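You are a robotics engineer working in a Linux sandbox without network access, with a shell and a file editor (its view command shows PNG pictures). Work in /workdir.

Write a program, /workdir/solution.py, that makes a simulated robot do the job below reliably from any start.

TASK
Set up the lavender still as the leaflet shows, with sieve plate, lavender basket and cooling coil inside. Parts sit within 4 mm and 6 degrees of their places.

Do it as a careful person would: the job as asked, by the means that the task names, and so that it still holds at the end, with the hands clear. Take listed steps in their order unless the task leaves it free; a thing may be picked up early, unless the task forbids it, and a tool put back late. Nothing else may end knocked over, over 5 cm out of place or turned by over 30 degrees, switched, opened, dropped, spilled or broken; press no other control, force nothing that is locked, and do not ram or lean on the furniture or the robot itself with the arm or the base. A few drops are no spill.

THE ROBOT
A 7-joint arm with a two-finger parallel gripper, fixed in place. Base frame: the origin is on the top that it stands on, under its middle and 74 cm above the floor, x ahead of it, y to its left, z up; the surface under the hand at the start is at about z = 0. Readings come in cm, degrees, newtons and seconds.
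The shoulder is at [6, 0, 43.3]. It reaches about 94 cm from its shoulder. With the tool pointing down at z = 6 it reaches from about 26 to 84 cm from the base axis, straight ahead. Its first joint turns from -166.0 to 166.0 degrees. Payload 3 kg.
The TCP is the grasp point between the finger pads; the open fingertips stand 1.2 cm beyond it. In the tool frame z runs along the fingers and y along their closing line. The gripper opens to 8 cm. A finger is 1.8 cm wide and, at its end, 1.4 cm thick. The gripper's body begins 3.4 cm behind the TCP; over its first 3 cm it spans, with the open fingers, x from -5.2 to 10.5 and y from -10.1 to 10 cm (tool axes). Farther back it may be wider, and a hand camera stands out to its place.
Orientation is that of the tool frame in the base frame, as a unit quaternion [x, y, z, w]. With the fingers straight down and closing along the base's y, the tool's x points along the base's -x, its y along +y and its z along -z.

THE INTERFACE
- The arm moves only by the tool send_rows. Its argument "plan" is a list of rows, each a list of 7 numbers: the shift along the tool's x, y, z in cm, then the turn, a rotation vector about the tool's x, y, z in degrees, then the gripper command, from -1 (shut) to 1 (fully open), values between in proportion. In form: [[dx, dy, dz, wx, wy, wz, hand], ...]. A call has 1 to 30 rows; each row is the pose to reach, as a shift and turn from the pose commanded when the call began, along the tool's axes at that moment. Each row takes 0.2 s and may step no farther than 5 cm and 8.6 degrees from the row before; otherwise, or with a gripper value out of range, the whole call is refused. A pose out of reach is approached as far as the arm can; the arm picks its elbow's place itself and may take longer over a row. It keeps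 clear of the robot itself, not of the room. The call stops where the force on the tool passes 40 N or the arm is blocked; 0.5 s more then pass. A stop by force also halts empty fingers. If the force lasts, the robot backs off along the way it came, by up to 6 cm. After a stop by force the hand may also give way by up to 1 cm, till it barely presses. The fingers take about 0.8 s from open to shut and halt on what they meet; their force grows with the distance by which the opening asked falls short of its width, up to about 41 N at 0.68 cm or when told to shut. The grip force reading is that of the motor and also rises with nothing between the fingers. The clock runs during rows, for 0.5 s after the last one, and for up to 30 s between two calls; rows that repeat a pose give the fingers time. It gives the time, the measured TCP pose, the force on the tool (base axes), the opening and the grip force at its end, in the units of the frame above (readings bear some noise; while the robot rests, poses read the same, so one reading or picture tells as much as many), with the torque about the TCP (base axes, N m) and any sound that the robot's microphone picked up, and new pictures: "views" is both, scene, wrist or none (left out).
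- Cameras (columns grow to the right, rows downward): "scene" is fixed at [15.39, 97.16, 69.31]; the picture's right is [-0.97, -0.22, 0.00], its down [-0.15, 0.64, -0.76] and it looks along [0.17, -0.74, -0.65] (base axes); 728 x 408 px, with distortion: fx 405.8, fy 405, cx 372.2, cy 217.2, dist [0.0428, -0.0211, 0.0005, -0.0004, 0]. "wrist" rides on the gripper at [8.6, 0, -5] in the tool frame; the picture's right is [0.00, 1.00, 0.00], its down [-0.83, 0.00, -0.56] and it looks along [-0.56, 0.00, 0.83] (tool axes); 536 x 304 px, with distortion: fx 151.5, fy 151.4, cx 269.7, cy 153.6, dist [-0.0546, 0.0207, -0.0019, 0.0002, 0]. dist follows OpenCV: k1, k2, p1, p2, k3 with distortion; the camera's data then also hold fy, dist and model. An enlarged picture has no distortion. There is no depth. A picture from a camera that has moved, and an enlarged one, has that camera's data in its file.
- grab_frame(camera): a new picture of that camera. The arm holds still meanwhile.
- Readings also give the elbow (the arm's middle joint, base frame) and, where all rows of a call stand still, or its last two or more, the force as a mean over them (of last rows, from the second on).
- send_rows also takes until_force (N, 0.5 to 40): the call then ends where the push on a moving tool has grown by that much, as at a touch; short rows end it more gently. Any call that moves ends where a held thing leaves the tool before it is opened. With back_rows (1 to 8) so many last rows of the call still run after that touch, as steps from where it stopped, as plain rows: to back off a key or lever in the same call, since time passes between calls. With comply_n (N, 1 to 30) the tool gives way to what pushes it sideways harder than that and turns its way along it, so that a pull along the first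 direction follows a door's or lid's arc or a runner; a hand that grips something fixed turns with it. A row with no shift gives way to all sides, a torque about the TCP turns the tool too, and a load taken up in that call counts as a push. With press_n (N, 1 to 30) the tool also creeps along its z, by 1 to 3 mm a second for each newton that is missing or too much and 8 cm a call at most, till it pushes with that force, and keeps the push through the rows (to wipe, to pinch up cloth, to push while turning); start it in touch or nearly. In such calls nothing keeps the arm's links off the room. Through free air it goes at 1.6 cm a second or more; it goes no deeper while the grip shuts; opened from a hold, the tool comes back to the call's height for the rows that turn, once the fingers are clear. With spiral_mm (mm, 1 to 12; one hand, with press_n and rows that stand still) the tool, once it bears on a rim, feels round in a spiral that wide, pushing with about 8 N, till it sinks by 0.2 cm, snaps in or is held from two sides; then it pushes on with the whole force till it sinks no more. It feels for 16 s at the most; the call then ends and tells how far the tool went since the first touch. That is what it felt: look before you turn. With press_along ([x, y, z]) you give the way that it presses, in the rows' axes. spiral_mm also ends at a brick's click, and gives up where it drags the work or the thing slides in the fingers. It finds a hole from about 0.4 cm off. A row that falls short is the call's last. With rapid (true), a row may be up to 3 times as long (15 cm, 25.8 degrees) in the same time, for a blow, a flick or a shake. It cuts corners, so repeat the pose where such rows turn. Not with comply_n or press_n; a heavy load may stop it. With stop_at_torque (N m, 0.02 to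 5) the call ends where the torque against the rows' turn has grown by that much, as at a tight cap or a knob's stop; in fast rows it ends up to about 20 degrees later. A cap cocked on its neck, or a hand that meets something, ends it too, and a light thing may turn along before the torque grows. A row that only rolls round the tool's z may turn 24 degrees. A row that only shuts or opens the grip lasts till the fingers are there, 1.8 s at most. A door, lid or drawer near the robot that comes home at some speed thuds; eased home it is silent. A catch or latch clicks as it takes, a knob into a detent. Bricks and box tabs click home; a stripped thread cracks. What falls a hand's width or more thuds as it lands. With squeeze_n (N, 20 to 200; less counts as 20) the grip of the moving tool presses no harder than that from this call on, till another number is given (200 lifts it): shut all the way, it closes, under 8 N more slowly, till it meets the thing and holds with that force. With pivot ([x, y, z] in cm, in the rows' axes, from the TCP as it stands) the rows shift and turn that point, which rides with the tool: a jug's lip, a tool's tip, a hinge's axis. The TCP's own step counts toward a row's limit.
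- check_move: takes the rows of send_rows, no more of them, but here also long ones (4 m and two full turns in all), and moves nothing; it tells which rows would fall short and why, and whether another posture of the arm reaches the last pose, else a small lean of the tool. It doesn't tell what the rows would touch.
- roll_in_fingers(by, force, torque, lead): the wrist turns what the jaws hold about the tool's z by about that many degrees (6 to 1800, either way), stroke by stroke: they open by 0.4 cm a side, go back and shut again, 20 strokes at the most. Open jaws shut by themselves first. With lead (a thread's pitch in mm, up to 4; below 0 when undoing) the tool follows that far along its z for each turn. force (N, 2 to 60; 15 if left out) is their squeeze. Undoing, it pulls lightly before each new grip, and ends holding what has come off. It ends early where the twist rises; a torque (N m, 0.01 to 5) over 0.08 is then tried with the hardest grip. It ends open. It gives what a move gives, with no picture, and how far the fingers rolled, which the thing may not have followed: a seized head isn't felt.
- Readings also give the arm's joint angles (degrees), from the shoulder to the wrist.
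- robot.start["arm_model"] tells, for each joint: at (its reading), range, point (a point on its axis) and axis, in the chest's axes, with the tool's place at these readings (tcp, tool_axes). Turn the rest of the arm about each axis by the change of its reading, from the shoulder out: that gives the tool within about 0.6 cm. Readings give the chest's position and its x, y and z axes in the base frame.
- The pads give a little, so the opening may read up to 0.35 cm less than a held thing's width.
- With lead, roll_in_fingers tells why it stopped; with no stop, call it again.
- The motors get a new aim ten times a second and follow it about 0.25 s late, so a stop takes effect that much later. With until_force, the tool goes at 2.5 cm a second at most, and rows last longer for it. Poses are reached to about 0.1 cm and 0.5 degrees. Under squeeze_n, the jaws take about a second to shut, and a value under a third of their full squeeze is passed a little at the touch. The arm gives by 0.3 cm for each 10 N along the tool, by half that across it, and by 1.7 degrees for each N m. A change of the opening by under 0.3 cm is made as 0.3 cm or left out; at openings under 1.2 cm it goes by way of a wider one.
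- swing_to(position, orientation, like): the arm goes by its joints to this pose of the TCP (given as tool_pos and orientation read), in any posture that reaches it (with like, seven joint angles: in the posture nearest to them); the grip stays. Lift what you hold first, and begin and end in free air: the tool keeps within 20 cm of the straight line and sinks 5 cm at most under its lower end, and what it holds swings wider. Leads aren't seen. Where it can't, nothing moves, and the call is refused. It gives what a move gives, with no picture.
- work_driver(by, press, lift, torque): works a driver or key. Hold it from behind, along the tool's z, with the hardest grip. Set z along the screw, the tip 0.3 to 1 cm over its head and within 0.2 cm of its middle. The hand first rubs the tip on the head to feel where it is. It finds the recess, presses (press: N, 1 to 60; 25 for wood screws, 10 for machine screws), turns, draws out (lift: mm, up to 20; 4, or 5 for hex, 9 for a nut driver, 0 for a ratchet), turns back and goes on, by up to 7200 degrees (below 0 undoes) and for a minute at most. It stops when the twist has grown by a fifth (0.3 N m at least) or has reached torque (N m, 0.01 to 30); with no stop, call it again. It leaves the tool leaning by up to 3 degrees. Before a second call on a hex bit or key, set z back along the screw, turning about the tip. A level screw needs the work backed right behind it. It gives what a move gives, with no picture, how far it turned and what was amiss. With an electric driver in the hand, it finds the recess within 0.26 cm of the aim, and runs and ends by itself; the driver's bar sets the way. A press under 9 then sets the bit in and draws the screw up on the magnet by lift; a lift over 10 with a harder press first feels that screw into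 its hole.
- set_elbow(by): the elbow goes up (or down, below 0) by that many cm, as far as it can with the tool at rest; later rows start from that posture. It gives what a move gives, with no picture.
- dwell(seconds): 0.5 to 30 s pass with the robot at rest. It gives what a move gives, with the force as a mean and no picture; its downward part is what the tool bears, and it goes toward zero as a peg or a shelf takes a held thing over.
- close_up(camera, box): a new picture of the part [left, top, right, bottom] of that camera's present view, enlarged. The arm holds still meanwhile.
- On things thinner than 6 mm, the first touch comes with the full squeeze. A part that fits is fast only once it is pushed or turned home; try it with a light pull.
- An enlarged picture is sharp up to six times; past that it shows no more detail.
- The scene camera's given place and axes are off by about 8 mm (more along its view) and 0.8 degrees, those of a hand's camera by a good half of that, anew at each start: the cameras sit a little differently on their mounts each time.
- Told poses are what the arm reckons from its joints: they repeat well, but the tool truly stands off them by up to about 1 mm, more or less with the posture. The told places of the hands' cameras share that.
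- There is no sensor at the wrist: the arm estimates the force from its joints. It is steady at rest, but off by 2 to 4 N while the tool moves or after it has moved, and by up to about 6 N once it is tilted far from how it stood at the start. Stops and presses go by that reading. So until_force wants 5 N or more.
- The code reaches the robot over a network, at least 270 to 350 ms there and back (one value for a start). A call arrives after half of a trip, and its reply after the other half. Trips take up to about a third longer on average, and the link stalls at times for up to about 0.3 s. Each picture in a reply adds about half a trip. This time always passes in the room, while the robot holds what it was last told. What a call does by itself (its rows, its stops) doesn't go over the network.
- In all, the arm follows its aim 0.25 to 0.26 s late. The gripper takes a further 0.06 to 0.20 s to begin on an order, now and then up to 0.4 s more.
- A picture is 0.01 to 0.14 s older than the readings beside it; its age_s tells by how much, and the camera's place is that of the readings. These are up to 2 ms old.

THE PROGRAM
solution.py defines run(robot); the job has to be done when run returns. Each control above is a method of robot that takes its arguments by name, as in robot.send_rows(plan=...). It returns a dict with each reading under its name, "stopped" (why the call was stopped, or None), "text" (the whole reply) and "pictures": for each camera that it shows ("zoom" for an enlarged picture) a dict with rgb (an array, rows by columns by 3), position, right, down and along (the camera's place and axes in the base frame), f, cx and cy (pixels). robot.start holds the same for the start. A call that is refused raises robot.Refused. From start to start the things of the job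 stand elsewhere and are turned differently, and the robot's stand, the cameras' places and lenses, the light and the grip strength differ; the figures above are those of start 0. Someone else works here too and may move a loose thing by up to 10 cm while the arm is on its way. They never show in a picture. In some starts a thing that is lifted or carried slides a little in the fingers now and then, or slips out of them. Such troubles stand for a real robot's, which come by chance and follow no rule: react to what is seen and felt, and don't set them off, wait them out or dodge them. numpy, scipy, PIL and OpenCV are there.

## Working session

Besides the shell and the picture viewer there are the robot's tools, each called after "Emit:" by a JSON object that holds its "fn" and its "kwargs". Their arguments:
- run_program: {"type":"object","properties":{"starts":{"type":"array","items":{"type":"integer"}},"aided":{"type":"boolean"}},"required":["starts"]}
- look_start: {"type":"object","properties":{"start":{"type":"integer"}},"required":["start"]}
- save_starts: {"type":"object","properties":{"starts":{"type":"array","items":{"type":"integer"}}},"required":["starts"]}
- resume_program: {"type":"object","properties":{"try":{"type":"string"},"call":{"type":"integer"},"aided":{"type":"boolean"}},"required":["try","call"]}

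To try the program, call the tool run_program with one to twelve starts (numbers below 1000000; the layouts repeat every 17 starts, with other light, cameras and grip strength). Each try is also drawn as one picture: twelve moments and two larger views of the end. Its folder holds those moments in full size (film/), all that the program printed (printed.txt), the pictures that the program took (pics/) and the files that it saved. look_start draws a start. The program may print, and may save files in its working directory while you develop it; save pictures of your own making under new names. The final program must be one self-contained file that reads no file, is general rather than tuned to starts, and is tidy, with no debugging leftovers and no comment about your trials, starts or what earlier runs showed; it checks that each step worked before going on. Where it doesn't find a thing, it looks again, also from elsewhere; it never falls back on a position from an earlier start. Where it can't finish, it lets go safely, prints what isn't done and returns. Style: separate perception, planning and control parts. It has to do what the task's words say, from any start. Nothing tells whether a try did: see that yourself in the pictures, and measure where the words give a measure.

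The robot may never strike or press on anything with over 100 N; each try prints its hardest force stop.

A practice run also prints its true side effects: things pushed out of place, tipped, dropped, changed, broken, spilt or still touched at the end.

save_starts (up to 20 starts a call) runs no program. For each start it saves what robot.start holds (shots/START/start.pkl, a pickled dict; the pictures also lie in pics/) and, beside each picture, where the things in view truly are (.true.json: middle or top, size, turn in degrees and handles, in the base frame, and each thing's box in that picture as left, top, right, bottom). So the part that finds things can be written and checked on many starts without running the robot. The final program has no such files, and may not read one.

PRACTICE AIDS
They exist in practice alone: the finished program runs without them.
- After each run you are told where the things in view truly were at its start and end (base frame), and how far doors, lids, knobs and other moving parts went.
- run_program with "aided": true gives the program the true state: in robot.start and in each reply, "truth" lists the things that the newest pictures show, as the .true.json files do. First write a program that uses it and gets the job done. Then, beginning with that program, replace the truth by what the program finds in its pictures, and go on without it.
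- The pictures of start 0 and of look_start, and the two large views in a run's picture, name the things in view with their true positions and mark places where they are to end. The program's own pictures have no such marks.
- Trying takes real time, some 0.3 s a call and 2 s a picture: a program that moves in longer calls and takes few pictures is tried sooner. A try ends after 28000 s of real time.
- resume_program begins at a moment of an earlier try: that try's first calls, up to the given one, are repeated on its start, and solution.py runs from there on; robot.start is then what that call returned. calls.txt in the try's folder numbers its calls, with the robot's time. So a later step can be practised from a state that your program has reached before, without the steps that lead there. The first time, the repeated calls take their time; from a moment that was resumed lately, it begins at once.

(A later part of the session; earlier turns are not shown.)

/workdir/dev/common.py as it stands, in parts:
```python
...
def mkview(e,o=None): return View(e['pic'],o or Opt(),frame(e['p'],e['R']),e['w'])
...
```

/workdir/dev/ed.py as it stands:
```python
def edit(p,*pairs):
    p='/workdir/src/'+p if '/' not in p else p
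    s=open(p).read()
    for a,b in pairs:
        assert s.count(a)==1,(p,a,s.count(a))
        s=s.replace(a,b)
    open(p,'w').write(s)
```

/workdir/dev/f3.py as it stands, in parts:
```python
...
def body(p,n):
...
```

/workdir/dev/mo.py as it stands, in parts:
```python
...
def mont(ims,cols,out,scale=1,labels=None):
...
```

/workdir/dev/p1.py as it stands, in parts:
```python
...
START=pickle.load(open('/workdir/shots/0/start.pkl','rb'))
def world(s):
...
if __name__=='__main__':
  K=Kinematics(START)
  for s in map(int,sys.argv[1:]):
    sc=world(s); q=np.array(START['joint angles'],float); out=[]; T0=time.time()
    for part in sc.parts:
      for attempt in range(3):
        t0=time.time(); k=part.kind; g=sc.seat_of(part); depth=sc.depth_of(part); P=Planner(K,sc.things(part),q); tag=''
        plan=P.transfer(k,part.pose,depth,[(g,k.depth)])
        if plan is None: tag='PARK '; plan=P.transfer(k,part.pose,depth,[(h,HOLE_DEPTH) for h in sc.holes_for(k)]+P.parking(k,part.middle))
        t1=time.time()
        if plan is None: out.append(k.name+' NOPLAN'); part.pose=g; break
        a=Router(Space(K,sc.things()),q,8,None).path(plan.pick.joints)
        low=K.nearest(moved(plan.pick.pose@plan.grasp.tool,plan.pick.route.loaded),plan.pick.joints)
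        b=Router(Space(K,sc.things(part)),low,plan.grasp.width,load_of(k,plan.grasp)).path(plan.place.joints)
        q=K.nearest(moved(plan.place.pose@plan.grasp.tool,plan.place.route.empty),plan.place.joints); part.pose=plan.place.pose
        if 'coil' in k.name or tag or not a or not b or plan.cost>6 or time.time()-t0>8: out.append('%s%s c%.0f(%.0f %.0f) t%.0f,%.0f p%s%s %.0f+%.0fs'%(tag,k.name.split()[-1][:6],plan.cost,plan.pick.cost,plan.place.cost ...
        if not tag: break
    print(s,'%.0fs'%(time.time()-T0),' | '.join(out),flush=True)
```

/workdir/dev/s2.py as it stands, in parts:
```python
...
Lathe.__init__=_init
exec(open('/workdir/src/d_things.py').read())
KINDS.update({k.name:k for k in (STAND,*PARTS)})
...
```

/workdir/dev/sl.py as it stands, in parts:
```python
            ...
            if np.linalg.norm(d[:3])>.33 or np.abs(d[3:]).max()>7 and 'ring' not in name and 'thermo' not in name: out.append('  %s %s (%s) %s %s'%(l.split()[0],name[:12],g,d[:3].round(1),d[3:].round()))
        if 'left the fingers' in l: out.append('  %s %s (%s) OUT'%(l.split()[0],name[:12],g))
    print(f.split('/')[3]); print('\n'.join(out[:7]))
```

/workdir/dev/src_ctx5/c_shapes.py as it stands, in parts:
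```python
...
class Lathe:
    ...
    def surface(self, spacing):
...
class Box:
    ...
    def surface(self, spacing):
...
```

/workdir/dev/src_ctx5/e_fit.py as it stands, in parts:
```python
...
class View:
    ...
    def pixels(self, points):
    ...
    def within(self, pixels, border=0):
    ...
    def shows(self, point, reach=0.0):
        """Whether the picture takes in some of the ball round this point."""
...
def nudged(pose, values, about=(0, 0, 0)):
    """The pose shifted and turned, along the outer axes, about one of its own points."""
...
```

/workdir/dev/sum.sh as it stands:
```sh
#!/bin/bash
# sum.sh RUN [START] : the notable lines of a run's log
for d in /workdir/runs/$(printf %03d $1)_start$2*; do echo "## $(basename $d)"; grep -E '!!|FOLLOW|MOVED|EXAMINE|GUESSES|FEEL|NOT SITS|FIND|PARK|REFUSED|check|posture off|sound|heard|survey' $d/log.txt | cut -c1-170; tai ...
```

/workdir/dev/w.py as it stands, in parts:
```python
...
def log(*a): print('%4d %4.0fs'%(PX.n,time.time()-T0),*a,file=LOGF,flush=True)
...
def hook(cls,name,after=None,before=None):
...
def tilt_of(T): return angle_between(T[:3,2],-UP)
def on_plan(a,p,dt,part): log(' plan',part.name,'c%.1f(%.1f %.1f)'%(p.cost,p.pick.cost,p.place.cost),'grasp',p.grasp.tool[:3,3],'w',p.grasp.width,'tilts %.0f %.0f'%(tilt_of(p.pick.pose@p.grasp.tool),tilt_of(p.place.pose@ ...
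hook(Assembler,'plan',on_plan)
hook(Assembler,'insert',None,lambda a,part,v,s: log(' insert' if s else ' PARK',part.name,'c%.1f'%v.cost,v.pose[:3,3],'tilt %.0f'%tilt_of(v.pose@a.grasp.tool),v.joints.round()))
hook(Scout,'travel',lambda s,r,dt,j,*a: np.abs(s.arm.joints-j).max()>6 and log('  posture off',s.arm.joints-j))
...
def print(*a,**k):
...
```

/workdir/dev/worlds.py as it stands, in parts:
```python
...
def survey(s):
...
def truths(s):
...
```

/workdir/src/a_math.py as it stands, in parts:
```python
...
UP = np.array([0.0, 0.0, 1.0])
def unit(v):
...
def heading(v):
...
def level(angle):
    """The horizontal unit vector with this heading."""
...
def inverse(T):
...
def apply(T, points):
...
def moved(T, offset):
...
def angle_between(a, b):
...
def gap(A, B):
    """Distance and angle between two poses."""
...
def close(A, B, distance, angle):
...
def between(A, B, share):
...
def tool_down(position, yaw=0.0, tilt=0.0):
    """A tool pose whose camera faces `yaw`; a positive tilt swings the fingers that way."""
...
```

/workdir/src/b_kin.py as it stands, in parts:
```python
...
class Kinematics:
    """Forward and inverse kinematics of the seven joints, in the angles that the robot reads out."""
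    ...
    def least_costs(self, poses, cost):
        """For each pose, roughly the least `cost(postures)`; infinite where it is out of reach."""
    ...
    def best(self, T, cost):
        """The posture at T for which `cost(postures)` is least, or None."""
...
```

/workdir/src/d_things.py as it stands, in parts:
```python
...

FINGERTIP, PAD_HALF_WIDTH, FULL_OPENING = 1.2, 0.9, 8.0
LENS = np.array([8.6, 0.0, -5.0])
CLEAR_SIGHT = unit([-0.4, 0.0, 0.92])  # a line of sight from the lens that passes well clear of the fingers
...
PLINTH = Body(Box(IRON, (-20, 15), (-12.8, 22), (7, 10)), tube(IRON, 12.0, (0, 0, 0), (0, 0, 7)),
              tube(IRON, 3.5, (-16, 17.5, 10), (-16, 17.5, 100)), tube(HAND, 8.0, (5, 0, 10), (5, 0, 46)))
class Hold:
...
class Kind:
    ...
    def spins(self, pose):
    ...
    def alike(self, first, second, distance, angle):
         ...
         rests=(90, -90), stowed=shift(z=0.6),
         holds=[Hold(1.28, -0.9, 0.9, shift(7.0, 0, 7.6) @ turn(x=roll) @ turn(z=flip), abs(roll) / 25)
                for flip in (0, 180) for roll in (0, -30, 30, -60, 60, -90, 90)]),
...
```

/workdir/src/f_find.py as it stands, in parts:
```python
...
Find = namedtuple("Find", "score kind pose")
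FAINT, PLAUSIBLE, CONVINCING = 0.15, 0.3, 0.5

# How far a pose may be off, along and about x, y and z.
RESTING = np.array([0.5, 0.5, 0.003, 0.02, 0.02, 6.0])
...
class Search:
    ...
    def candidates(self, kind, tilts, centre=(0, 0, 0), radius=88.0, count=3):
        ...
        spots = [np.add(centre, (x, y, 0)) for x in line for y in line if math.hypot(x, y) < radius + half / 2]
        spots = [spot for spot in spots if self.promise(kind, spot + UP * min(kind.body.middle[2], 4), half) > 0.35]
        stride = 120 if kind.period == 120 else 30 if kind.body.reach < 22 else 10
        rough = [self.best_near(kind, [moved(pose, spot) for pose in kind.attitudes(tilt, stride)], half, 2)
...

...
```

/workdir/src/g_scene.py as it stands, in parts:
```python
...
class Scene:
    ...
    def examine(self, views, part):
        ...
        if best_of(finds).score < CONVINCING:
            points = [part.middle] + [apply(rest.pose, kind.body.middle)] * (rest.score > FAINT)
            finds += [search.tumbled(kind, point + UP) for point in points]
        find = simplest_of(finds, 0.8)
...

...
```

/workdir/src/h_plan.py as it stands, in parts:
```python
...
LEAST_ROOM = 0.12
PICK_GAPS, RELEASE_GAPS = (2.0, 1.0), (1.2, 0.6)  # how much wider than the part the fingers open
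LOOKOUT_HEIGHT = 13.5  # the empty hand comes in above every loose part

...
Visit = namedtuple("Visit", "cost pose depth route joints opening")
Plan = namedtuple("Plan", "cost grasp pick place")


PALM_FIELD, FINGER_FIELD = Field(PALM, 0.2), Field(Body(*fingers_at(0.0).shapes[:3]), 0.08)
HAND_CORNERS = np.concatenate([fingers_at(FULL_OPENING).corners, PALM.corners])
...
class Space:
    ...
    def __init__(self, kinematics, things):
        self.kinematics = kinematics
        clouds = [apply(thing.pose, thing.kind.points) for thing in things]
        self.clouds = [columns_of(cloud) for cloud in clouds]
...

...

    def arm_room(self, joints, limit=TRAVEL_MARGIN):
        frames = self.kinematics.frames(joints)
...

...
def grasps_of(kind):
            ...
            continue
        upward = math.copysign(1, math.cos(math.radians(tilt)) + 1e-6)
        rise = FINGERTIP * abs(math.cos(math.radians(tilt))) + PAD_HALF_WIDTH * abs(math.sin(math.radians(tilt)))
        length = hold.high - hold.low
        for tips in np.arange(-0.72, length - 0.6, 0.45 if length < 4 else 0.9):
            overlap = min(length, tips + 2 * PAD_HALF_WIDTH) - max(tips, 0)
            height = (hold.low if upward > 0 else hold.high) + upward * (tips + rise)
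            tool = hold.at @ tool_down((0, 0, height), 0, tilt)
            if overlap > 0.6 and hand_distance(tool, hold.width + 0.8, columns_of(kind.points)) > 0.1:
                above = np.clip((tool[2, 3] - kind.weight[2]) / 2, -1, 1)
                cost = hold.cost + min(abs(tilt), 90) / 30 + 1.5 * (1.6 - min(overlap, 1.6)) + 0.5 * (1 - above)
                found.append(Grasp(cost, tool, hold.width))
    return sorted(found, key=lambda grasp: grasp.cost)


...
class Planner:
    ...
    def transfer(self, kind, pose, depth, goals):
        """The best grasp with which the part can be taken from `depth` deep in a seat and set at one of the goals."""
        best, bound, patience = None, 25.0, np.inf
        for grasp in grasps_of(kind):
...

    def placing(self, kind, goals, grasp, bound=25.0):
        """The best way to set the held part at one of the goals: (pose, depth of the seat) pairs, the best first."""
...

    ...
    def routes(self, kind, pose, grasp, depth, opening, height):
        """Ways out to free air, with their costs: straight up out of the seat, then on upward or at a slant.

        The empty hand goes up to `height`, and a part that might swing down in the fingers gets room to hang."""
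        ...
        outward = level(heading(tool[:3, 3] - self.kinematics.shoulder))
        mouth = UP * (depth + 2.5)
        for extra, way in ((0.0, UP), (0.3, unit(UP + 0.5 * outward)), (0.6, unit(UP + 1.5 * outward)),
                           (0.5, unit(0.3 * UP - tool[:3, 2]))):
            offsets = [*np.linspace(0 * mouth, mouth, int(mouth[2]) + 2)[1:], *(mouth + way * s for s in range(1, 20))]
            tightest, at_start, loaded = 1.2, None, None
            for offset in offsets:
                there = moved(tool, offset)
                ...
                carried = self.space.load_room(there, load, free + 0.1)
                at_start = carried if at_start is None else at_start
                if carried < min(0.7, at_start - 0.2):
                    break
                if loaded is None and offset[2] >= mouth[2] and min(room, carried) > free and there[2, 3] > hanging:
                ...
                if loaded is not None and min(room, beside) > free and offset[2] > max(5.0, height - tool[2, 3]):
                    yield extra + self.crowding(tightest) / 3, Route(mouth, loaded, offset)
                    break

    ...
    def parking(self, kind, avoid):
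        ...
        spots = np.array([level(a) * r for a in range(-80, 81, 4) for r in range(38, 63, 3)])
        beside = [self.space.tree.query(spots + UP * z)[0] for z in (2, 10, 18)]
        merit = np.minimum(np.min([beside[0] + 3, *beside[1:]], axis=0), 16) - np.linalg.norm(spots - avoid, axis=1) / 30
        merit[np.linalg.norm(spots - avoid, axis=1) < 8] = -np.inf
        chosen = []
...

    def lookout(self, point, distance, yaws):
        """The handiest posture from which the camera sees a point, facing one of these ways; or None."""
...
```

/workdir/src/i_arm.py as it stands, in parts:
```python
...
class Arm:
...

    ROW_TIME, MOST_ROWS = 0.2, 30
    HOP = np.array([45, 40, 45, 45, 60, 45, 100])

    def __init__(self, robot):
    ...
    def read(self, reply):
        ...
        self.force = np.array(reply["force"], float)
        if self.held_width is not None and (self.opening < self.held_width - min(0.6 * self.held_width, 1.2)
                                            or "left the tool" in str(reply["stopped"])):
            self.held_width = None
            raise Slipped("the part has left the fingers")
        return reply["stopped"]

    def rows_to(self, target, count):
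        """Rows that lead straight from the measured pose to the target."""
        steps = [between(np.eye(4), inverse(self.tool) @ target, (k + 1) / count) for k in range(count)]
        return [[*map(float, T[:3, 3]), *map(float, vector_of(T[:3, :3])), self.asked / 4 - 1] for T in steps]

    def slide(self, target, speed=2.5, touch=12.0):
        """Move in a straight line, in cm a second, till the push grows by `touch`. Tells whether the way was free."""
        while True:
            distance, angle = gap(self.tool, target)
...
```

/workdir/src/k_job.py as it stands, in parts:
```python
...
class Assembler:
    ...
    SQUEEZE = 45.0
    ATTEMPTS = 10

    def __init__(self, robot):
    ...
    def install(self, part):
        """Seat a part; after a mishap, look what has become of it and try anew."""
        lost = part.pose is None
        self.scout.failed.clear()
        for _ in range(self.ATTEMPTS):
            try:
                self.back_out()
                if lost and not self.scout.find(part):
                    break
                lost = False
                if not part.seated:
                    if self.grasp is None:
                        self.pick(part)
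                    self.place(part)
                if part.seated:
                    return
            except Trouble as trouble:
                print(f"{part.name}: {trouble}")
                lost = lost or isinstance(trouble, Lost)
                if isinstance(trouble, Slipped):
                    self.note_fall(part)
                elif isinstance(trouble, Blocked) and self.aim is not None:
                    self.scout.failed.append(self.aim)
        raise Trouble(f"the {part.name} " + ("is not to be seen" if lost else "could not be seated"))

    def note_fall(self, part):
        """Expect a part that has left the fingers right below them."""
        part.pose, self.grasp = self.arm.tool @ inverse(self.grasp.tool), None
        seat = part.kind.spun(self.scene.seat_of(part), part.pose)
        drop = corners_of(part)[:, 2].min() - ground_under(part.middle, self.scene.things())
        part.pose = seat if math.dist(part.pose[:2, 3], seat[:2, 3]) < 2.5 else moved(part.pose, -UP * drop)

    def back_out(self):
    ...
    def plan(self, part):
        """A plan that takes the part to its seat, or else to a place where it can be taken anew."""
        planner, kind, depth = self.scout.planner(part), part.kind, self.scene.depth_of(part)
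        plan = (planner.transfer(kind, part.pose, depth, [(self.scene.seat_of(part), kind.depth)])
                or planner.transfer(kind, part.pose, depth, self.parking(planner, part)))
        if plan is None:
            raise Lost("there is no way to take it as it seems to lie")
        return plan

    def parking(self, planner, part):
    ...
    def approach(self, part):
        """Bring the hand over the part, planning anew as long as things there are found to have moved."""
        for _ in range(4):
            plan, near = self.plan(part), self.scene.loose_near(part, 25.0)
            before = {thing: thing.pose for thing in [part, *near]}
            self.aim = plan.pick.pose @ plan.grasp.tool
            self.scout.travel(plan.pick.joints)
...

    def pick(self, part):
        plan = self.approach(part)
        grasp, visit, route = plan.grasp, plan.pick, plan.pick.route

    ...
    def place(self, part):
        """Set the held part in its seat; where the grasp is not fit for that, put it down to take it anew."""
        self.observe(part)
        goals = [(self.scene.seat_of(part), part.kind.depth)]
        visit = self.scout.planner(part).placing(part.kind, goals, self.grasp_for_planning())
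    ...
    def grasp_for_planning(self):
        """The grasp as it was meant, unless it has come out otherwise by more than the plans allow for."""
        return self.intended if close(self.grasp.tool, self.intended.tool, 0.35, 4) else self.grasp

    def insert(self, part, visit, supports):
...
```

View /workdir/v/a.png

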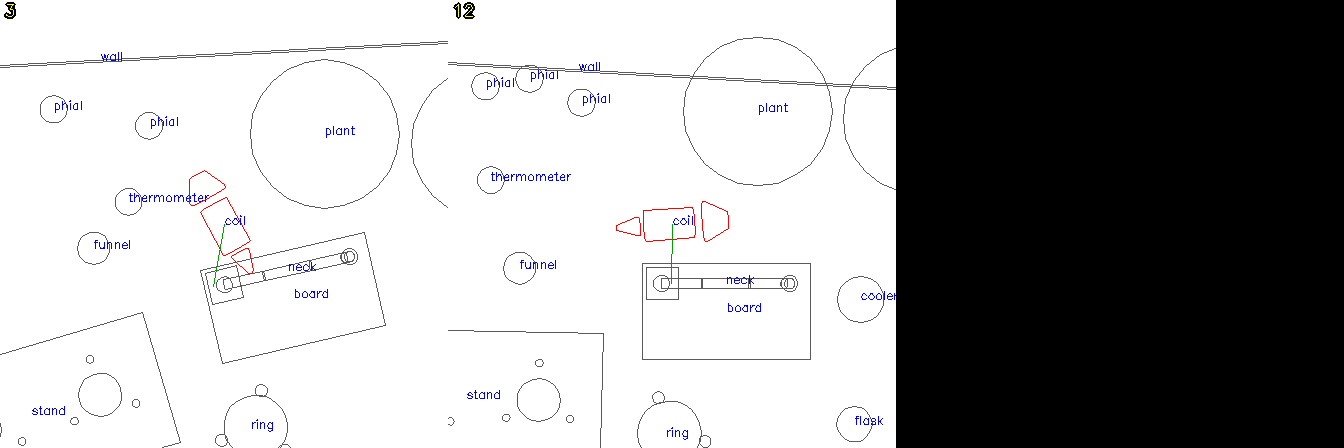

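```bash
cd /workdir/dev && cp -r ../src src_ctx6 && python3 - <<'E'
from ed import edit
edit('g_scene.py',("""            points = [part.middle] + [apply(rest.pose, kind.body.middle)] * (rest.score > FAINT)
""","""            points = [part.middle, apply(rest.pose, kind.body.middle)][:2 if rest.score > FAINT else 1]
"""))
edit('f_find.py',("""        spots = [spot for spot in spots if self.promise(kind, spot + UP * min(kind.body.middle[2], 4), half) > 0.35]
""","""        spots = [spot for spot in spots if abs(heading(spot)) < SECTOR
                 and self.promise(kind, spot + UP * min(kind.body.middle[2], 4), half) > 0.35]
"""),("""FAINT, PLAUSIBLE, CONVINCING = 0.15, 0.3, 0.5
""","""FAINT, PLAUSIBLE, CONVINCING = 0.15, 0.3, 0.5
SECTOR = 130.0  # the work lies within this angle of straight ahead
"""))
edit('d_things.py',
("FINGERTIP, PAD_HALF_WIDTH, FULL_OPENING = 1.2, 0.9, 8.0\n","FINGERTIP, FULL_OPENING = 1.2, 8.0\nPAD_AHEAD, PAD_BEHIND, PAD_ASIDE = 1.1, 0.6, 0.85  # how far a pad reaches from the TCP\n"),
("Hold(1.28, -0.9, 0.9, shift","Hold(1.28, -0.3, 0.3, shift"))
edit('h_plan.py',
("PICK_GAPS, RELEASE_GAPS = (2.0, 1.0), (1.2, 0.6)","PICK_GAPS, RELEASE_GAPS = (2.0, 1.0), (1.2, 0.7, 0.45)"),
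("""LOOKOUT_HEIGHT = 13.5""","""FULL_RESERVE = 1.8  # how far a part in a deep grip can slide down before it leaves the pads
COSTLIEST = 35.0
LOOKOUT_HEIGHT = 13.5"""),
("""Plan = namedtuple("Plan", "cost grasp pick place")
""","""Plan = namedtuple("Plan", "cost grasp pick place")
# The tool's pose where a push begins, its way, the offset from which it comes, and the posture there.
Push = namedtuple("Push", "tool way above joints")
"""),
("""        self.kinematics = kinematics
        clouds =""","""        self.kinematics, self.things = kinematics, things
        clouds ="""),
("""    def arm_room(self, joints""","""    def clearance(self, points):
        \"\"\"The room round some points, negative if they reach into a thing.\"\"\"
        low, high = points.min(axis=0) - TRAVEL_MARGIN, points.max(axis=0) + TRAVEL_MARGIN
        near = [self.things[k] for k in np.flatnonzero(np.all((self.lows < high) & (self.highs > low), axis=1))]
        return min(TRAVEL_MARGIN, PLINTH.distance(points).min(),
                   *(thing.kind.bulk.distance(apply(inverse(thing.pose), points)).min() for thing in near))

    def roominess(self, spots):
        \"\"\"For each spot of the table, how well the hand could work there.\"\"\"
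        beside = [np.minimum(self.tree.query(spots * (1, 1, 0) + UP * z)[0], most) for z, most in ((1, 9), (8, 14), (17, 14))]
        return np.mean(beside, axis=0) - np.maximum(np.abs(np.hypot(spots[:, 0], spots[:, 1]) - 50) - 13, 0) / 3

    def arm_room(self, joints"""),
("""        upward = math.copysign(1, math.cos(math.radians(tilt)) + 1e-6)
        rise = FINGERTIP * abs(math.cos(math.radians(tilt))) + PAD_HALF_WIDTH * abs(math.sin(math.radians(tilt)))
        length = hold.high - hold.low
        for tips in np.arange(-0.72, length - 0.6, 0.45 if length < 4 else 0.9):
            overlap = min(length, tips + 2 * PAD_HALF_WIDTH) - max(tips, 0)
            height = (hold.low if upward > 0 else hold.high) + upward * (tips + rise)
            tool = hold.at @ tool_down((0, 0, height), 0, tilt)
            if overlap > 0.6 and hand_distance(tool, hold.width + 0.8, columns_of(kind.points)) > 0.1:
                above = np.clip((tool[2, 3] - kind.weight[2]) / 2, -1, 1)
                cost = hold.cost + min(abs(tilt), 90) / 30 + 1.5 * (1.6 - min(overlap, 1.6)) + 0.5 * (1 - above)
                found.append(Grasp(cost, tool, hold.width))
    return sorted(found, key=lambda grasp: grasp.cost)
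""","""        cosine, sine = np.abs(level(tilt)[:2]) + 1e-9
        ahead, behind = (min(reach / cosine, PAD_ASIDE / sine) for reach in (PAD_AHEAD, PAD_BEHIND))
        length = hold.high - hold.low
        for reserve in (0.55, 0.72, *np.arange(0.95, 2.0, 0.25), *np.arange(2.4, length + 0.5, 0.8)):
            overlap = min(reserve, length) - max(reserve - ahead - behind, 0)
            height = hold.high - reserve + ahead if abs(tilt) <= 90 else hold.low + reserve - ahead
            tool = hold.at @ tool_down((0, 0, height), 0, tilt)
            if overlap > min(0.5, 0.9 * length) and hand_distance(tool, hold.width + 0.6, columns_of(kind.points)) > 0.1:
                above = np.clip((tool[2, 3] - kind.weight[2]) / 2, -1, 1)
                cost = (hold.cost + min(abs(tilt), 90) / 30 + 0.5 * (1 - above) + 2 * max(min(length, 1.5) - overlap, 0)
                        + 6 * max(FULL_RESERVE - reserve, 0) ** 2)
                found.append(Grasp(cost, tool, hold.width))
    return sorted(found, key=lambda grasp: grasp.cost)
"""),
("best, bound, patience = None, 25.0, np.inf","best, bound, patience = None, COSTLIEST, np.inf"),
("goals, grasp, bound=25.0):","goals, grasp, bound=COSTLIEST):"),
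("""        \"\"\"Ways out to free air, with their costs: straight up out of the seat, then on upward or at a slant.
""","""        \"\"\"Ways out to free air, with their costs: up out of the seat or aside, then on upward or at a slant.
"""),
("""        mouth = UP * (depth + 2.5)
        for extra, way in ((0.0, UP), (0.3, unit(UP + 0.5 * outward)), (0.6, unit(UP + 1.5 * outward)),
                           (0.5, unit(0.3 * UP - tool[:3, 2]))):
            offsets = [*np.linspace(0 * mouth, mouth, int(mouth[2]) + 2)[1:], *(mouth + way * s for s in range(1, 20))]
            tightest, at_start, loaded = 1.2, None, None
""","""        aside = 3.5 * level(heading(np.cross(tool[:3, 1], UP)))
        mouths = [(0.0, UP * (depth + 2.5), min(0.7, self.space.load_room(moved(tool, UP * (depth + 0.8)), load) - 0.2))]
        mouths += [(2.0, UP + side * aside, 0.7) for side in (1, -1) if not depth]
        ways = ((0.0, UP), (0.3, unit(UP + 0.5 * outward)), (0.6, unit(UP + 1.5 * outward)), (0.5, unit(0.3 * UP - tool[:3, 2])))
        for (first, mouth, least), (then, way) in itertools.product(mouths, ways):
            offsets = [*np.linspace(0 * mouth, mouth, int(np.linalg.norm(mouth)) + 2)[1:], *np.outer(range(1, 20), way) + mouth]
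            tightest, loaded = 1.2, None
"""),
("""                at_start = carried if at_start is None else at_start
                if carried < min(0.7, at_start - 0.2):
""","""                if carried < least:
"""),
("yield extra + self.crowding","yield first + then + self.crowding"),
("""        beside = [self.space.tree.query(spots + UP * z)[0] for z in (2, 10, 18)]
        merit = np.minimum(np.min([beside[0] + 3, *beside[1:]], axis=0), 16) - np.linalg.norm(spots - avoid, axis=1) / 30
""","""        merit = self.space.roominess(spots) - np.linalg.norm(spots - avoid, axis=1) / 30
"""),
("""    def lookout(self""","""    def nudge(self, kind, pose):
        \"\"\"A push with the shut fingers that takes a part to a roomier place, or None.\"\"\"
        points, weight = apply(pose, kind.bulk.surface(1.0)), apply(pose, kind.weight)
        ways = np.array([level(a) * length for a in range(0, 360, 15) for length in (3, 6, 10)])
        gains = (self.space.roominess(weight + ways) - self.space.roominess(weight[None])
                 - np.linalg.norm(ways, axis=1) / 20)
        least = min(0.5, self.space.clearance(points) - 0.15)
        for way in ways[np.argsort(-gains)][:np.sum(gains > 0)]:
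            if all(self.space.clearance(points + share * way) > least for share in np.linspace(0.1, 1, 10)):
                push = self.pushing(columns_of(apply(pose, kind.points)), weight, way)
                if push:
                    return push
        return None

    def pushing(self, own, weight, way):
        \"\"\"How the hand can push a part, given by its points and its centre of mass, along a way; or None.\"\"\"
        ahead, above = unit(way), UP * LOOKOUT_HEIGHT
        for height, tilt, yaw in itertools.product((-0.6, 0.4, 1.4), (0, -25, 25), (0, 180, 90, 270, 45, 135, 225, 315)):
            tools = (tool_down(weight + UP * height - back * ahead, heading(way) + yaw, tilt) for back in np.arange(14, 0, -0.2))
            tool = min(tools, key=lambda tool: hand_distance(tool, 0, own) > 0.7)
            path = [moved(tool, offset) for offset in (*np.linspace(0 * way, way + ahead, 8), *np.linspace(0 * way, above, 10),
                                                       *np.linspace(way, way + above, 10))]
            palm = PALM_FIELD.nearest(columns_of(apply(inverse(tool), own.T)))
            if palm > 1.5 and all(self.space.hand_room(there, 0) > 0.4 for there in path):
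                joints = self.kinematics.best(moved(tool, above), self.effort)
                if (joints is not None and self.kinematics.least_costs(path[:8:7], self.kinematics.strain).max() < 5
                        and self.space.hand_room(moved(tool, above), FULL_OPENING) >= TRAVEL_MARGIN
                        and not any(close(tool, other, 1, 12) for other in self.failed)):
                    return Push(tool, way + 0.7 * ahead, above, joints)
        return None

    def lookout(self"""))
edit('i_arm.py',
("""        if self.held_width is not None and (self.opening < self.held_width - min(0.6 * self.held_width, 1.2)
                                            or "left the tool" in str(reply["stopped"])):
            self.held_width = None
            raise Slipped("the part has left the fingers")
        return reply["stopped"]
""","""        if self.held_width is not None and (self.opening < self.held_width - min(0.6 * self.held_width, 1.2)
                                            or "left the tool" in str(reply["stopped"])):
            self.catch()
        return reply["stopped"]

    def catch(self):
        \"\"\"After a slip, shut the fingers to learn whether they still hold some of the part.\"\"\"
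        self.held_width = None
        self.read(self.robot.send_rows(plan=self.rows_to(self.tool, 8), views="none"))
        if self.opening < self.SHUT:
            raise Slipped("it has left the fingers")
        self.held_width = self.opening
        raise Trouble("it has slid in the fingers")
"""),
("""    ROW_TIME, MOST_ROWS = 0.2, 30
""","""    ROW_TIME, MOST_ROWS = 0.2, 30
    SHUT = 0.12  # at a smaller opening there is nothing between the fingers
"""))
edit('k_job.py',
("    ATTEMPTS = 10\n","    MOST_STEPS = 20\n"),
("""        lost = part.pose is None
        self.scout.failed.clear()
        for _ in range(self.ATTEMPTS):
            try:
                self.back_out()
                if lost and not self.scout.find(part):
                    break
                lost = False
                if not part.seated:
                    if self.grasp is None:
                        self.pick(part)
                    self.place(part)
                if part.seated:
                    return
            except Trouble as trouble:
                print(f"{part.name}: {trouble}")
                lost = lost or isinstance(trouble, Lost)
                if isinstance(trouble, Slipped):
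                    self.note_fall(part)
                elif isinstance(trouble, Blocked) and self.aim is not None:
                    self.scout.failed.append(self.aim)
        raise Trouble(f"the {part.name} " + ("is not to be seen" if lost else "could not be seated"))
""","""        lost = part.pose is None
        self.scout.failed.clear()
        for _ in range(self.MOST_STEPS):
            try:
                self.back_out()
                if lost and not self.scout.find(part):
                    break
                lost = False
                if not part.seated:
                    self.step(part)
                if part.seated:
                    return
            except Trouble as trouble:
                print(f"{part.name}: {trouble}")
                lost = lost or isinstance(trouble, Lost)
                if isinstance(trouble, Slipped):
                    self.note_fall(part)
                elif isinstance(trouble, Blocked) and self.aim is not None:
                    self.scout.failed.append(self.aim)
        raise Trouble(f"the {part.name} " + ("is not to be seen" if part.pose is None else "could not be seated"))

    def step(self, part):
        \"\"\"Do what comes next for a part: set it down, take it, or make room for the hand.\"\"\"
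        if self.grasp is not None:
            self.place(part)
        elif plan := self.approach(part):
            self.pick(part, plan)
        else:
            self.nudge(part)
"""),
("""        \"\"\"A plan that takes the part to its seat, or else to a place where it can be taken anew.\"\"\"
""","""        \"\"\"A plan that takes the part to its seat, or else to a place where it can be taken anew; or None.\"\"\"
"""),
("""        plan = (planner.transfer(kind, part.pose, depth, [(self.scene.seat_of(part), kind.depth)])
                or planner.transfer(kind, part.pose, depth, self.parking(planner, part)))
        if plan is None:
            raise Lost("there is no way to take it as it seems to lie")
        return plan
""","""        return (planner.transfer(kind, part.pose, depth, [(self.scene.seat_of(part), kind.depth)])
                or planner.transfer(kind, part.pose, depth, self.parking(planner, part)))
"""),
("""            before = {thing: thing.pose for thing in [part, *near]}
""","""            if plan is None:
                return None
            before = {thing: thing.pose for thing in [part, *near]}
"""),
("""    def pick(self, part):
        plan = self.approach(part)
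""","""    def nudge(self, part):
        \"\"\"Make sure that a part which cannot be taken lies as it seems to; if so, push it to a roomier place.\"\"\"
        arm, seemed = self.arm, part.pose
        if not self.scout.verify(part, [seemed]):
            raise Lost("it is not where it was")
        if part.seated or not part.kind.alike(seemed, part.pose, 0.7, 6):
            return
        push = self.scout.planner(part).nudge(part.kind, part.pose)
        if push is None:
            self.scout.failed.clear()
            raise Trouble("there is no way to get at it")
        self.aim, seen = push.tool, part.pose
        self.scout.travel(push.joints)
        self.scene.refresh([self.eyes.tile()], [part, *self.scene.loose_near(part, 25.0)])
        if not part.kind.alike(seen, part.pose, 0.7, 6):
            raise Trouble("it has moved")
        arm.open(0.0)
        self.way_out = [moved(push.tool, push.above)]
        self.creep(push.tool)
        arm.slide(moved(push.tool, push.way), 2.0, 9.0)
        part.pose = moved(part.pose, (arm.tool[:3, 3] - push.tool[:3, 3] - 0.7 * unit(push.way)) * (1, 1, 0))
        self.way_out = [moved(arm.tool, offset - unit(push.way)) for offset in (0, push.above)]
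        raise Lost("it had to be pushed to where the hand has room")

    def pick(self, part, plan):
"""),
("""        self.observe(part)
        goals =""","""        regripped = abs(self.arm.opening - self.grasp.width) > 0.45
        if regripped:
            self.grasp = self.grasp._replace(width=self.arm.opening + 0.1)
        self.observe(part, expected=1.0 if regripped else 0.4)
        goals ="""),
("""        return self.intended if close(self.grasp.tool, self.intended.tool, 0.35, 4) else self.grasp
""","""        same = self.grasp.width == self.intended.width and close(self.grasp.tool, self.intended.tool, 0.35, 4)
        return self.intended if same else self.grasp
"""))
edit('/workdir/dev/w.py',
("def on_plan(a,p,dt,part): log(","def on_plan(a,p,dt,part): log(' NOPLAN','%.0fs'%dt) if p is None else log("),
("hook(Assembler,'plan',on_plan)","hook(Assembler,'plan',on_plan)\nhook(Planner,'nudge',lambda p,r,dt,*a: log(' NUDGE',r and (r.tool[:3,3],r.way,tilt_of(r.tool)),'%.0fs'%dt))"),
("'left the fingers'","'left the fingers'") if False else ("FITS=[]\n","FITS=[]\n"))
edit('/workdir/dev/sum.sh',("FEEL|","FEEL|NUDGE|NOPLAN|"))
edit('/workdir/dev/p1.py',("""        if plan is None: out.append(k.name+' NOPLAN'); part.pose=g; break
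""","""        if plan is None:
            push=P.nudge(k,part.pose); out.append(k.name+' NOPLAN %.0f+%.0fs %s'%(t1-t0,time.time()-t1,push and (push.tool[:3,3],push.way,tilt_of(push.tool))))
            if push: part.pose=moved(part.pose,push.way-.7*unit(push.way)); continue
            part.pose=g; break
        D.setdefault(k.name,[]).append('%.1f/%.0f'%(plan.grasp.tool[2,3],angle_between(plan.grasp.tool[:3,2],-UP)))
"""),("  K=Kinematics(START)\n","  K=Kinematics(START); D={}\n"),("plan.cost>6 or time.time()-t0>8","plan.pick.cost+plan.place.cost>9 or time.time()-t0>12"),("range(3):","range(4):"),
("' | '.join(out),flush=True)\n","' | '.join(out),flush=True)\n  if len(sys.argv)>4:\n    for n,v in D.items(): print(n,' '.join(v))\n"))
E
export OMP_NUM_THREADS=1; (timeout 560 python3 p1.py 3 12 0 1 2 4 5 6 > /tmp/a.txt 2>&1 &  timeout 560 python3 p1.py 7 8 9 10 11 13 14 15 16 > /tmp/b.txt 2>&1; wait); cat /tmp/a.txt /tmp/b.txt
```

```text
3 36s flask c12(6 6) t8,8 p13 4+0s | cooling coil NOPLAN 4+5s None
12 41s cooling coil NOPLAN 4+6s (array([45.85,  4.74,  3.69]), array([ 1.85, -3.2 ,  0.  ]), 24.99999999999999) | cooling coil NOPLAN 4+3s None
0 40s PARK coil c8(4 1) t24,26 p32 4+0s | coil c6(1 3) t28,60 p12 1+0s
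1 26s coil c6(0 3) t15,75 p22 1+0s
2 39s PARK flask c4(2 1) t30,30 p12 9+0s | PARK funnel c17(5 2) t16,16 p23 4+0s | PARK coil c7(3 1) t26,26 p21 6+0s | coil c6(1 3) t28,60 p12 1+0s
4 21s coil c3(0 2) t22,22 p22 1+0s
5 26s flask c23(10 4) t15,15 p12 8+0s | coil c3(0 2) t22,22 p22 2+0s
6 51s PARK flask c3(1 1) t30,30 p22 8+0s | flask c21(1 14) t15,15 p11 6+0s | coil c7(2 3) t28,60 p22 2+0s
spirit burner 1.9/8 1.8/0 4.4/22 2.2/22 1.9/15 1.8/0 1.8/0 1.9/15
large ring 1.4/0 1.4/0 1.4/0 1.4/0 1.4/0 1.4/0 1.4/0 1.4/0
boiler 7.0/15 6.9/0 7.0/22 7.0/15 6.9/0 6.9/0 7.0/8 7.1/30
sieve plate 1.8/8 1.8/0 2.3/40 2.3/40 1.8/0 1.8/0 1.8/8 2.5/30
short column 6.7/15 6.6/0 6.7/22 6.7/15 6.6/0 6.6/0 6.7/8 6.8/30
lavender basket 6.5/15 6.7/0 6.7/30 6.5/40 6.7/0 6.7/0 6.5/8 6.4/30
onion dome 6.4/8 6.4/0 6.5/22 6.4/8 6.4/0 6.4/0 6.4/8 6.5/22
blue flask 4.4/8 4.4/8 4.4/8 5.4/15 4.8/30 4.4/8 4.4/8 5.6/15 4.8/30 5.4/15
funnel 3.0/8 3.0/8 3.0/8 3.0/15 3.8/75 3.0/15 3.0/8 3.0/15 3.0/15
small ring 1.4/8 1.6/40 1.4/8 1.4/0 1.6/40 1.4/8 1.4/8 1.4/8
tall cooler 8.1/30 9.2/22 9.4/40 9.1/0 9.3/30 9.2/22 9.2/22 9.4/40
swan neck 7.3/15 7.3/0 7.4/22 7.2/30 7.3/8 7.3/0 7.3/15 7.5/40
thermometer 2.2/0 2.2/0 2.2/8 2.2/15 2.2/8 2.2/0 2.2/0 2.2/15
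cooling coil 12.9/110 13.3/60 13.2/75 12.9/110 13.3/60 13.5/22 13.5/22 13.3/60
7 36s flask c18(7 5) t15,15 p13 8+0s | coil c9(4 2) t28,60 p12 1+0s
8 38s flask c12(4 7) t8,8 p13 8+0s | coil c4(1 2) t47,40 p22 1+0s
9 33s coil c9(3 3) t15,75 p22 4+0s
10 40s flask c18(5 8) t15,15 p14 12+0s | ring c14(2 4) t8,8 pNONE6 2+2s | coil c5(0 4) t30,30 p22 3+0s | neck c12(6 1) t48,48 pNONE2 1+1s
11 33s coil c5(1 2) t47,40 p22 1+0s | neck c22(4 15) t30,30 p21 2+0s
13 44s flask c22(7 9) t15,15 p12 10+0s | funnel c10(1 9) t0,0 p13 5+0s | coil c6(1 3) t28,60 p12 1+0s
14 32s PARK coil c8(2 1) t11,11 p21 8+0s | coil c6(0 3) t28,60 p12 1+0s
15 30s coil c13(5 1) t36,50 p22 2+0s
16 32s flask c9(1 8) t8,8 p13 3+0s | coil c3(0 2) t15,15 p22 1+0s
spirit burner 1.9/8 4.6/40 4.4/30 1.8/0 1.9/15 1.9/15 1.8/0 1.9/8 2.2/22
large ring 1.4/0 1.4/0 1.4/0 1.4/0 1.4/0 1.4/0 1.6/40 1.4/0 1.4/0
boiler 7.0/15 7.0/22 7.0/22 6.9/0 7.0/22 7.0/22 7.0/8 7.0/22 7.0/22
sieve plate 2.3/40 2.3/40 2.3/40 1.8/0 2.3/40 2.5/30 1.8/8 2.3/40 2.3/40
short column 6.7/15 6.7/22 6.7/22 6.6/0 6.7/22 6.7/22 6.7/8 6.7/22 6.7/22
lavender basket 6.4/30 6.9/30 6.3/22 6.7/0 6.3/22 6.7/30 6.5/8 6.6/22 6.3/22
onion dome 6.4/15 6.5/22 6.5/22 6.4/0 6.4/15 6.5/22 6.4/0 6.4/15 6.5/22
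blue flask 5.4/15 4.4/8 4.4/8 5.4/15 4.4/8 5.4/15 4.4/8 4.4/8 4.4/8
funnel 3.0/15 3.0/8 3.0/8 3.0/15 3.0/8 3.0/0 3.0/8 3.3/8 3.0/8
small ring 1.4/8 1.4/8 1.6/40 1.4/8 1.4/8 1.4/8 1.6/40 1.6/40 1.4/0
tall cooler 9.2/22 9.4/40 9.3/30 9.4/40 9.4/40 9.3/30 9.3/30 9.4/40 9.2/15
cooling coil 13.5/60 13.6/40 13.2/75 13.6/30 13.6/40 13.3/60 7.4/75 13.3/60 14.2/50 13.4/15
swan neck 8.0/48 7.5/30 7.5/30 8.0/48 7.8/30 7.5/30 7.3/15 7.5/30 7.5/40
thermometer 2.2/8 2.2/15 2.2/8 2.2/0 2.2/15 2.2/8 2.2/0 2.2/8 2.2/8
```

```bash
cd /workdir/dev && cat > p2.py <<'E'
from p1 import *
K=Kinematics(START)
def upto(s,name):
    sc=world(s)
    for p in sc.parts:
        if name in p.name: return sc,p
        p.pose=sc.seat_of(p); p.seated=True
def limiter(sc,part,tool,op):
    return min((round(hand_distance(tool,op,columns_of(apply(t.pose,t.kind.points))),2),t.name.split()[-1]) for t in sc.things(part))
if __name__=='__main__':
    sc,part=upto(int(sys.argv[1]),sys.argv[2]); k=part.kind; P=Planner(K,sc.things(part),START['joint angles']); R=[]
    print(part.pose[:3,3],part.pose[:3,2],'clear',P.space.clearance(apply(part.pose,k.points)))
    for g in grasps_of(k):
        best=max(((P.space.hand_room(p@g.tool,g.width+1,1.2),n,p) for n,p in enumerate(k.spins(part.pose)) if (p@g.tool)[2,2]<.3),key=lambda x:x[0],default=None)
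        if best: R.append((best[0],g,best[2]))
    for r,g,p in sorted(R,key=lambda x:-x[0]+x[1].cost/50)[:int(sys.argv[3])]:
        T=p@g.tool
        print('%.2f c%.1f'%(r,g.cost),g.tool[:3,3],'gt%.0f'%tilt_of(g.tool),'t%.0f'%tilt_of(T),limiter(sc,part,T,g.width+1),'eff%.1f'%K.least_costs([T],P.effort)[0],'routes',[round(c,1) for c,_ in P.routes(k,p,g,0,g.width+1,13.5)])
E
export OMP_NUM_THREADS=1; python3 p2.py 3 coil 8; python3 p2.py 12 coil 5
```

```text
[ 46.1  -11.79   1.73] [0.87 0.48 0.07] clear -0.6149803126866555
0.00 c0.0 [ 0.    0.   13.15] gt0 t86 (-1.48, 'wall') effinf routes []
0.00 c0.0 [ 0.   0.  12.7] gt0 t86 (-1.48, 'wall') effinf routes []
0.00 c0.1 [ 0.   0.  13.4] gt0 t86 (-1.48, 'wall') effinf routes []
0.00 c0.3 [ 0.    0.   13.16] gt8 t86 (-1.4, 'phial') effinf routes []
0.00 c0.3 [ 0.    0.   13.16] gt8 t86 (-2.0, 'wall') effinf routes []
0.00 c0.3 [ 0.    0.   13.41] gt8 t86 (-1.4, 'phial') effinf routes []
0.00 c0.3 [ 0.    0.   13.41] gt8 t86 (-2.2, 'wall') effinf routes []
0.00 c0.5 [ 0.    0.   13.19] gt15 t86 (-1.4, 'phial') eff5.5 routes []
[48.86  6.46  1.73] [ 0.07 -0.99  0.07] clear 2.0
0.00 c0.0 [ 0.    0.   13.15] gt0 t86 (-0.63, 'neck') eff1.4 routes []
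0.00 c0.0 [ 0.   0.  12.7] gt0 t86 (-0.6, 'neck') eff1.4 routes []
0.00 c0.1 [ 0.   0.  13.4] gt0 t86 (-0.96, 'neck') eff1.4 routes []
0.00 c0.3 [ 0.    0.   13.16] gt8 t86 (-1.2, 'neck') eff1.3 routes []
0.00 c0.3 [ 0.    0.   13.16] gt8 t86 (-0.4, 'board') eff1.4 routes []
```

```bash
cd /workdir/dev && export OMP_NUM_THREADS=1; sed -i 's/if (p@g.tool)\[2,2\]<.3)/if (p@g.tool)[2,2]<.3 and P.space.hand_room(p@g.tool,g.width+1,1.2)!=0)/' p2.py;  python3 p2.py 3 coil 7; python3 p2.py 12 coil 5; python3 -c "
from worlds import *
for s in (3,12): print([(t['name'],t['centre'],t['tilt'],t['yaw']) for t in truths(s) if 'coil' in t['name'] or 'board' in t['name'] or 'plant' in t['name']])"; ls ../shots/3/pics
```

```text
[ 46.1  -11.79   1.73] [0.87 0.48 0.07] clear -0.6149803126866555
-0.00 c1.4 [ 0.    0.   13.62] gt40 t47 (-1.3, 'phial') eff0.7 routes []
-0.00 c1.7 [ 0.    0.   13.16] gt50 t37 (-0.7, 'phial') eff0.6 routes []
-0.00 c1.7 [ 0.    0.   13.41] gt50 t37 (-0.7, 'phial') eff0.6 routes []
-0.00 c1.8 [ 0.    0.   13.82] gt30 t57 (-1.5, 'phial') eff0.8 routes []
-0.10 c2.0 [ 0.    0.   13.03] gt60 t26 (-1.0, 'plant') eff0.5 routes []
-0.10 c2.1 [ 0.    0.   13.28] gt60 t26 (-1.0, 'plant') eff0.5 routes []
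-0.03 c6.3 [0.  0.  8.9] gt110 t24 (-1.2, 'plant') eff2.0 routes []
[48.86  6.46  1.73] [ 0.07 -0.99  0.07] clear 2.0
-0.00 c7.8 [0.   0.   5.34] gt130 t44 (-0.8, 'board') eff1.0 routes []
-0.20 c7.1 [0.   0.   5.59] gt130 t44 (-0.8, 'board') eff1.0 routes []
-0.15 c18.3 [0.   0.   4.44] gt130 t44 (-0.15, 'board') eff1.0 routes [2.4, 2.7, 2.9]
-0.40 c7.0 [0.   0.   5.84] gt130 t44 (-0.6, 'board') eff1.0 routes []
-0.35 c15.6 [0.   0.   4.61] gt130 t44 (-0.35, 'board') eff1.0 routes [2.6, 2.9, 3.1]
[('cooling coil', [52.1, -8.4, 2.4], 89, 119.0), ('lavender plant', [63.7, -20.5, 15.9], 0, -90.0), ('parts board', [43.0, -17.1, 2.9], 0, -77.0)]
[('cooling coil', [49.4, -0.3, 2.3], 86, 4.0), ('lavender plant', [63.7, -10.5, 15.9], 0, -90.0), ('lavender plant', [63.1, -29.9, 15.9], 0, -90.0)]
000_scene.json
000_scene.png
000_scene.true.json
000_wrist.json
000_wrist.png
000_wrist.true.json
```

```bash
cd /workdir/dev && export OMP_NUM_THREADS=1; cat > t.py <<'E'
from p2 import *
for s in (3,12):
    sc,part=upto(s,'coil'); k=part.kind
    if s==3: part.pose=nudged(part.pose,(0,0,.15,*(np.cross(part.pose[:3,2],UP)*-3)),k.body.middle); print(part.pose[:3,2],part.middle)
    for o in [None]+sc.loose_near(part,20):
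        P=Planner(K,sc.things(part,o),START['joint angles']); p=P.transfer(k,part.pose,0,[(sc.seat_of(part),k.depth)]) or P.transfer(k,part.pose,0,P.parking(k,part.middle))
        print(s,o and o.name,p and ('c%.0f'%p.cost,p.grasp.tool[:3,3],tilt_of(p.grasp.tool).__round__(),round(tilt_of(p.pick.pose@p.grasp.tool)),p.place.depth,p.pick.route.mouth))
print([t for t in truths(3) if 'plant' in t['name']][0])
E
python3 t.py; python3 - <<'E'
from worlds import *
ims=[]
for s in (3,):
  L=survey(s)
  for e in L:
    v=mkview(e); p=v.pixels(np.array([57,-14,10.]))
    if v.shows(np.array([57,-14,10.])) and v.within(p,60): ims.append(v.rgb[:,:,::-1])
print(len(ims)); mont(ims[:2],2,'/workdir/v/a.png',1.2,['a','b'])
E
```

```text
[0.87 0.49 0.02] [52.2  -8.4   2.36]
3 None None
3 swan neck None
3 thermometer None
3 parts board None
3 oil phial None
3 lavender plant ('c6', array([ 0.  ,  0.  , 13.18]), 75, 14, 11.6, array([0. , 0. , 2.5]))
12 None None
12 swan neck None
12 parts board ('c18', array([0.  , 0.  , 4.84]), 130, 44, 0.0, array([0. , 0. , 2.5]))
12 oil phial None
12 lavender plant None
{'name': 'lavender plant', 'centre': [63.7, -20.5, 15.9], 'size': [17.5, 18.3, 31.8], 'yaw': -90.0, 'tilt': 0, 'foot_top_z': [0.0, 31.8]}
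2
```

View /workdir/v/a.png

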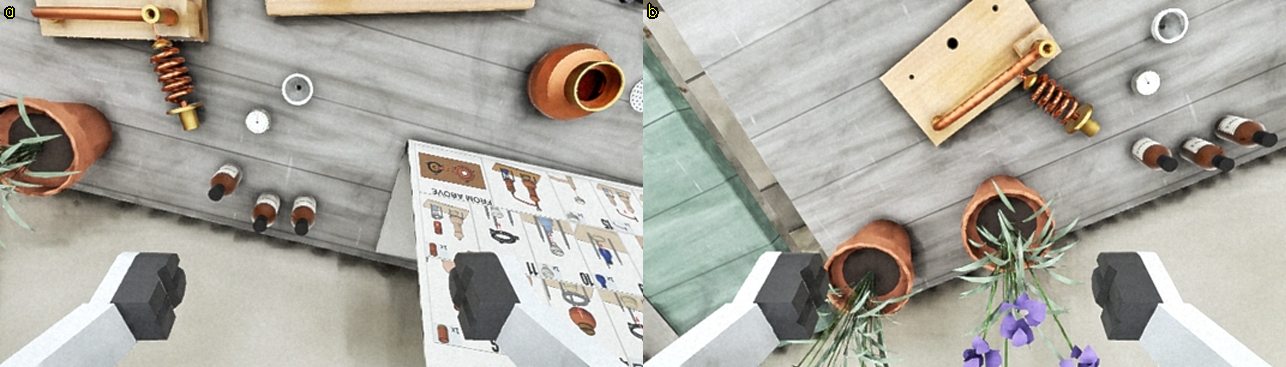

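```bash
cd /workdir/dev && export OMP_NUM_THREADS=1; python3 - <<'E'
import re
from ed import edit
p='/workdir/src/h_plan.py'; s=open(p).read()
a=s.index("    def nudge(self, kind, pose):"); b=s.index("    def lookout(self")
s=s[:a]+'''    def nudge(self, kind, pose):
        """A push with the shut fingers after which a part can be taken, or at least has more room; or None."""
        points, own = kind.bulk.surface(1.0), columns_of(apply(pose, kind.points))
        weight, handle = apply(pose, kind.weight), apply(kind.holds[0].at, [UP * kind.holds[0].high])
        spread = np.sum((apply(pose, points) - weight)[:, :2] ** 2, axis=1).mean()

        def pushed(lever, way):
            share = spread / (spread + lever @ lever)
            return nudged(pose, (*way * share, 0, 0, math.degrees(np.cross(lever, way)[2] * share / spread)), kind.weight)

        def merit(trial):
            return self.space.roominess(apply(pushed(*trial), handle))[0] - np.linalg.norm(trial[1]) / 20

        levers = (0.0, *[side * math.sqrt(spread) for side in (1, -1) if spread > 10])
        trials = [(level(a + 90) * lever, level(a) * length) for a in range(0, 360, 15) for lever in levers
                  for length in ((2, 3.5) if lever else (3, 6, 9, 12))]
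        least, pushes = min(0.5, self.space.clearance(apply(pose, points)) - 0.15), []
        for lever, way in sorted(trials, key=merit, reverse=True):
            if merit((lever, way)) < merit(np.zeros((2, 3))) or len(pushes) == 8:
                break
            if all(self.space.clearance(apply(pushed(lever, share * way), points)) > least for share in np.arange(1, 9) / 8):
                push = self.pushing(own, weight + lever, way, pushed(lever, way))
                if push and any(self.visit(kind, push.outcome, 0.0, grasp, 12 - grasp.cost, True) for grasp in grasps_of(kind)):
                    return push
                pushes += [push] if push else []
        return pushes[0] if pushes else None

    def pushing(self, own, aim, way, outcome):
        """How the hand can push the points of a part along a way through the point `aim`; or None."""
        ahead, above = unit(way), UP * LOOKOUT_HEIGHT
        for height, tilt, yaw in itertools.product((-0.5, 0.5, 1.5), (0, -13, 13, -26, 26), range(0, 360, 45)):
            tools = (tool_down(aim + UP * height - back * ahead, heading(way) + yaw, tilt) for back in np.arange(14, 0, -0.2))
            tool = next((tool for tool in tools if hand_distance(tool, 0, own) < PUSH_GAP), None)
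            if tool is None or any(close(tool, other, 1, 12) for other in self.failed):
                continue
            stroke = way + PUSH_GAP * ahead
            path = [moved(tool, share * stroke + rise * above) for share in np.linspace(0, 1, 7) for rise in np.linspace(0, 1, 8)]
            if (PALM_FIELD.nearest(columns_of(apply(inverse(tool), own.T))) > 1.5
                    and all(self.space.hand_room(there, 0) > 0.4 for there in path[::8] + path[:8] + path[-8:])
                    and min(self.space.hand_room(there, FULL_OPENING) for there in (path[7], path[-1])) > 1.5
                    and self.kinematics.least_costs(path[::11], self.kinematics.strain).max() < 4):
                return Push(tool, stroke, above, self.kinematics.best(path[7], self.effort), outcome)
        return None

'''+s[b:]
open(p,'w').write(s)
edit('h_plan.py',("""# The tool's pose where a push begins, its way, the offset from which it comes, and the posture there.
Push = namedtuple("Push", "tool way above joints")
""","""# The tool's pose where a push begins; its way; the offset and posture from which it comes; the part's likely pose after it.
Push = namedtuple("Push", "tool way above joints outcome")
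"""),("COSTLIEST = 35.0\n","PUSH_GAP = 0.7\nCOSTLIEST = 35.0\n"))
edit('k_job.py',("""        part.pose = moved(part.pose, (arm.tool[:3, 3] - push.tool[:3, 3] - 0.7 * unit(push.way)) * (1, 1, 0))
""","""        part.pose = between(part.pose, push.outcome, gap(arm.tool, push.tool)[0] / np.linalg.norm(push.way))
"""))
edit('/workdir/dev/p1.py',("moved(part.pose,push.way-.7*unit(push.way))","push.outcome"))
E
(timeout 560 python3 p1.py 3 > /tmp/a.txt 2>&1 &  timeout 560 python3 p1.py 12 > /tmp/b.txt 2>&1; wait); cat /tmp/a.txt /tmp/b.txt
```

```text
3 36s flask c12(6 6) t8,8 p13 4+0s | cooling coil NOPLAN 4+3s (array([54.33, -2.49,  2.78]), array([-2.34, -1.35,  0.  ]), 7.0167092985348775e-15) | coil c7(2 3) t28,60 p12 1+0s
12 38s cooling coil NOPLAN 4+3s (array([47.38, -9.23,  3.79]), array([0.96, 3.57, 0.  ]), 13.000000000000014) | PARK coil c10(1 1) t44,44 p23 4+0s | coil c6(1 3) t11,90 p13 1+0s
```

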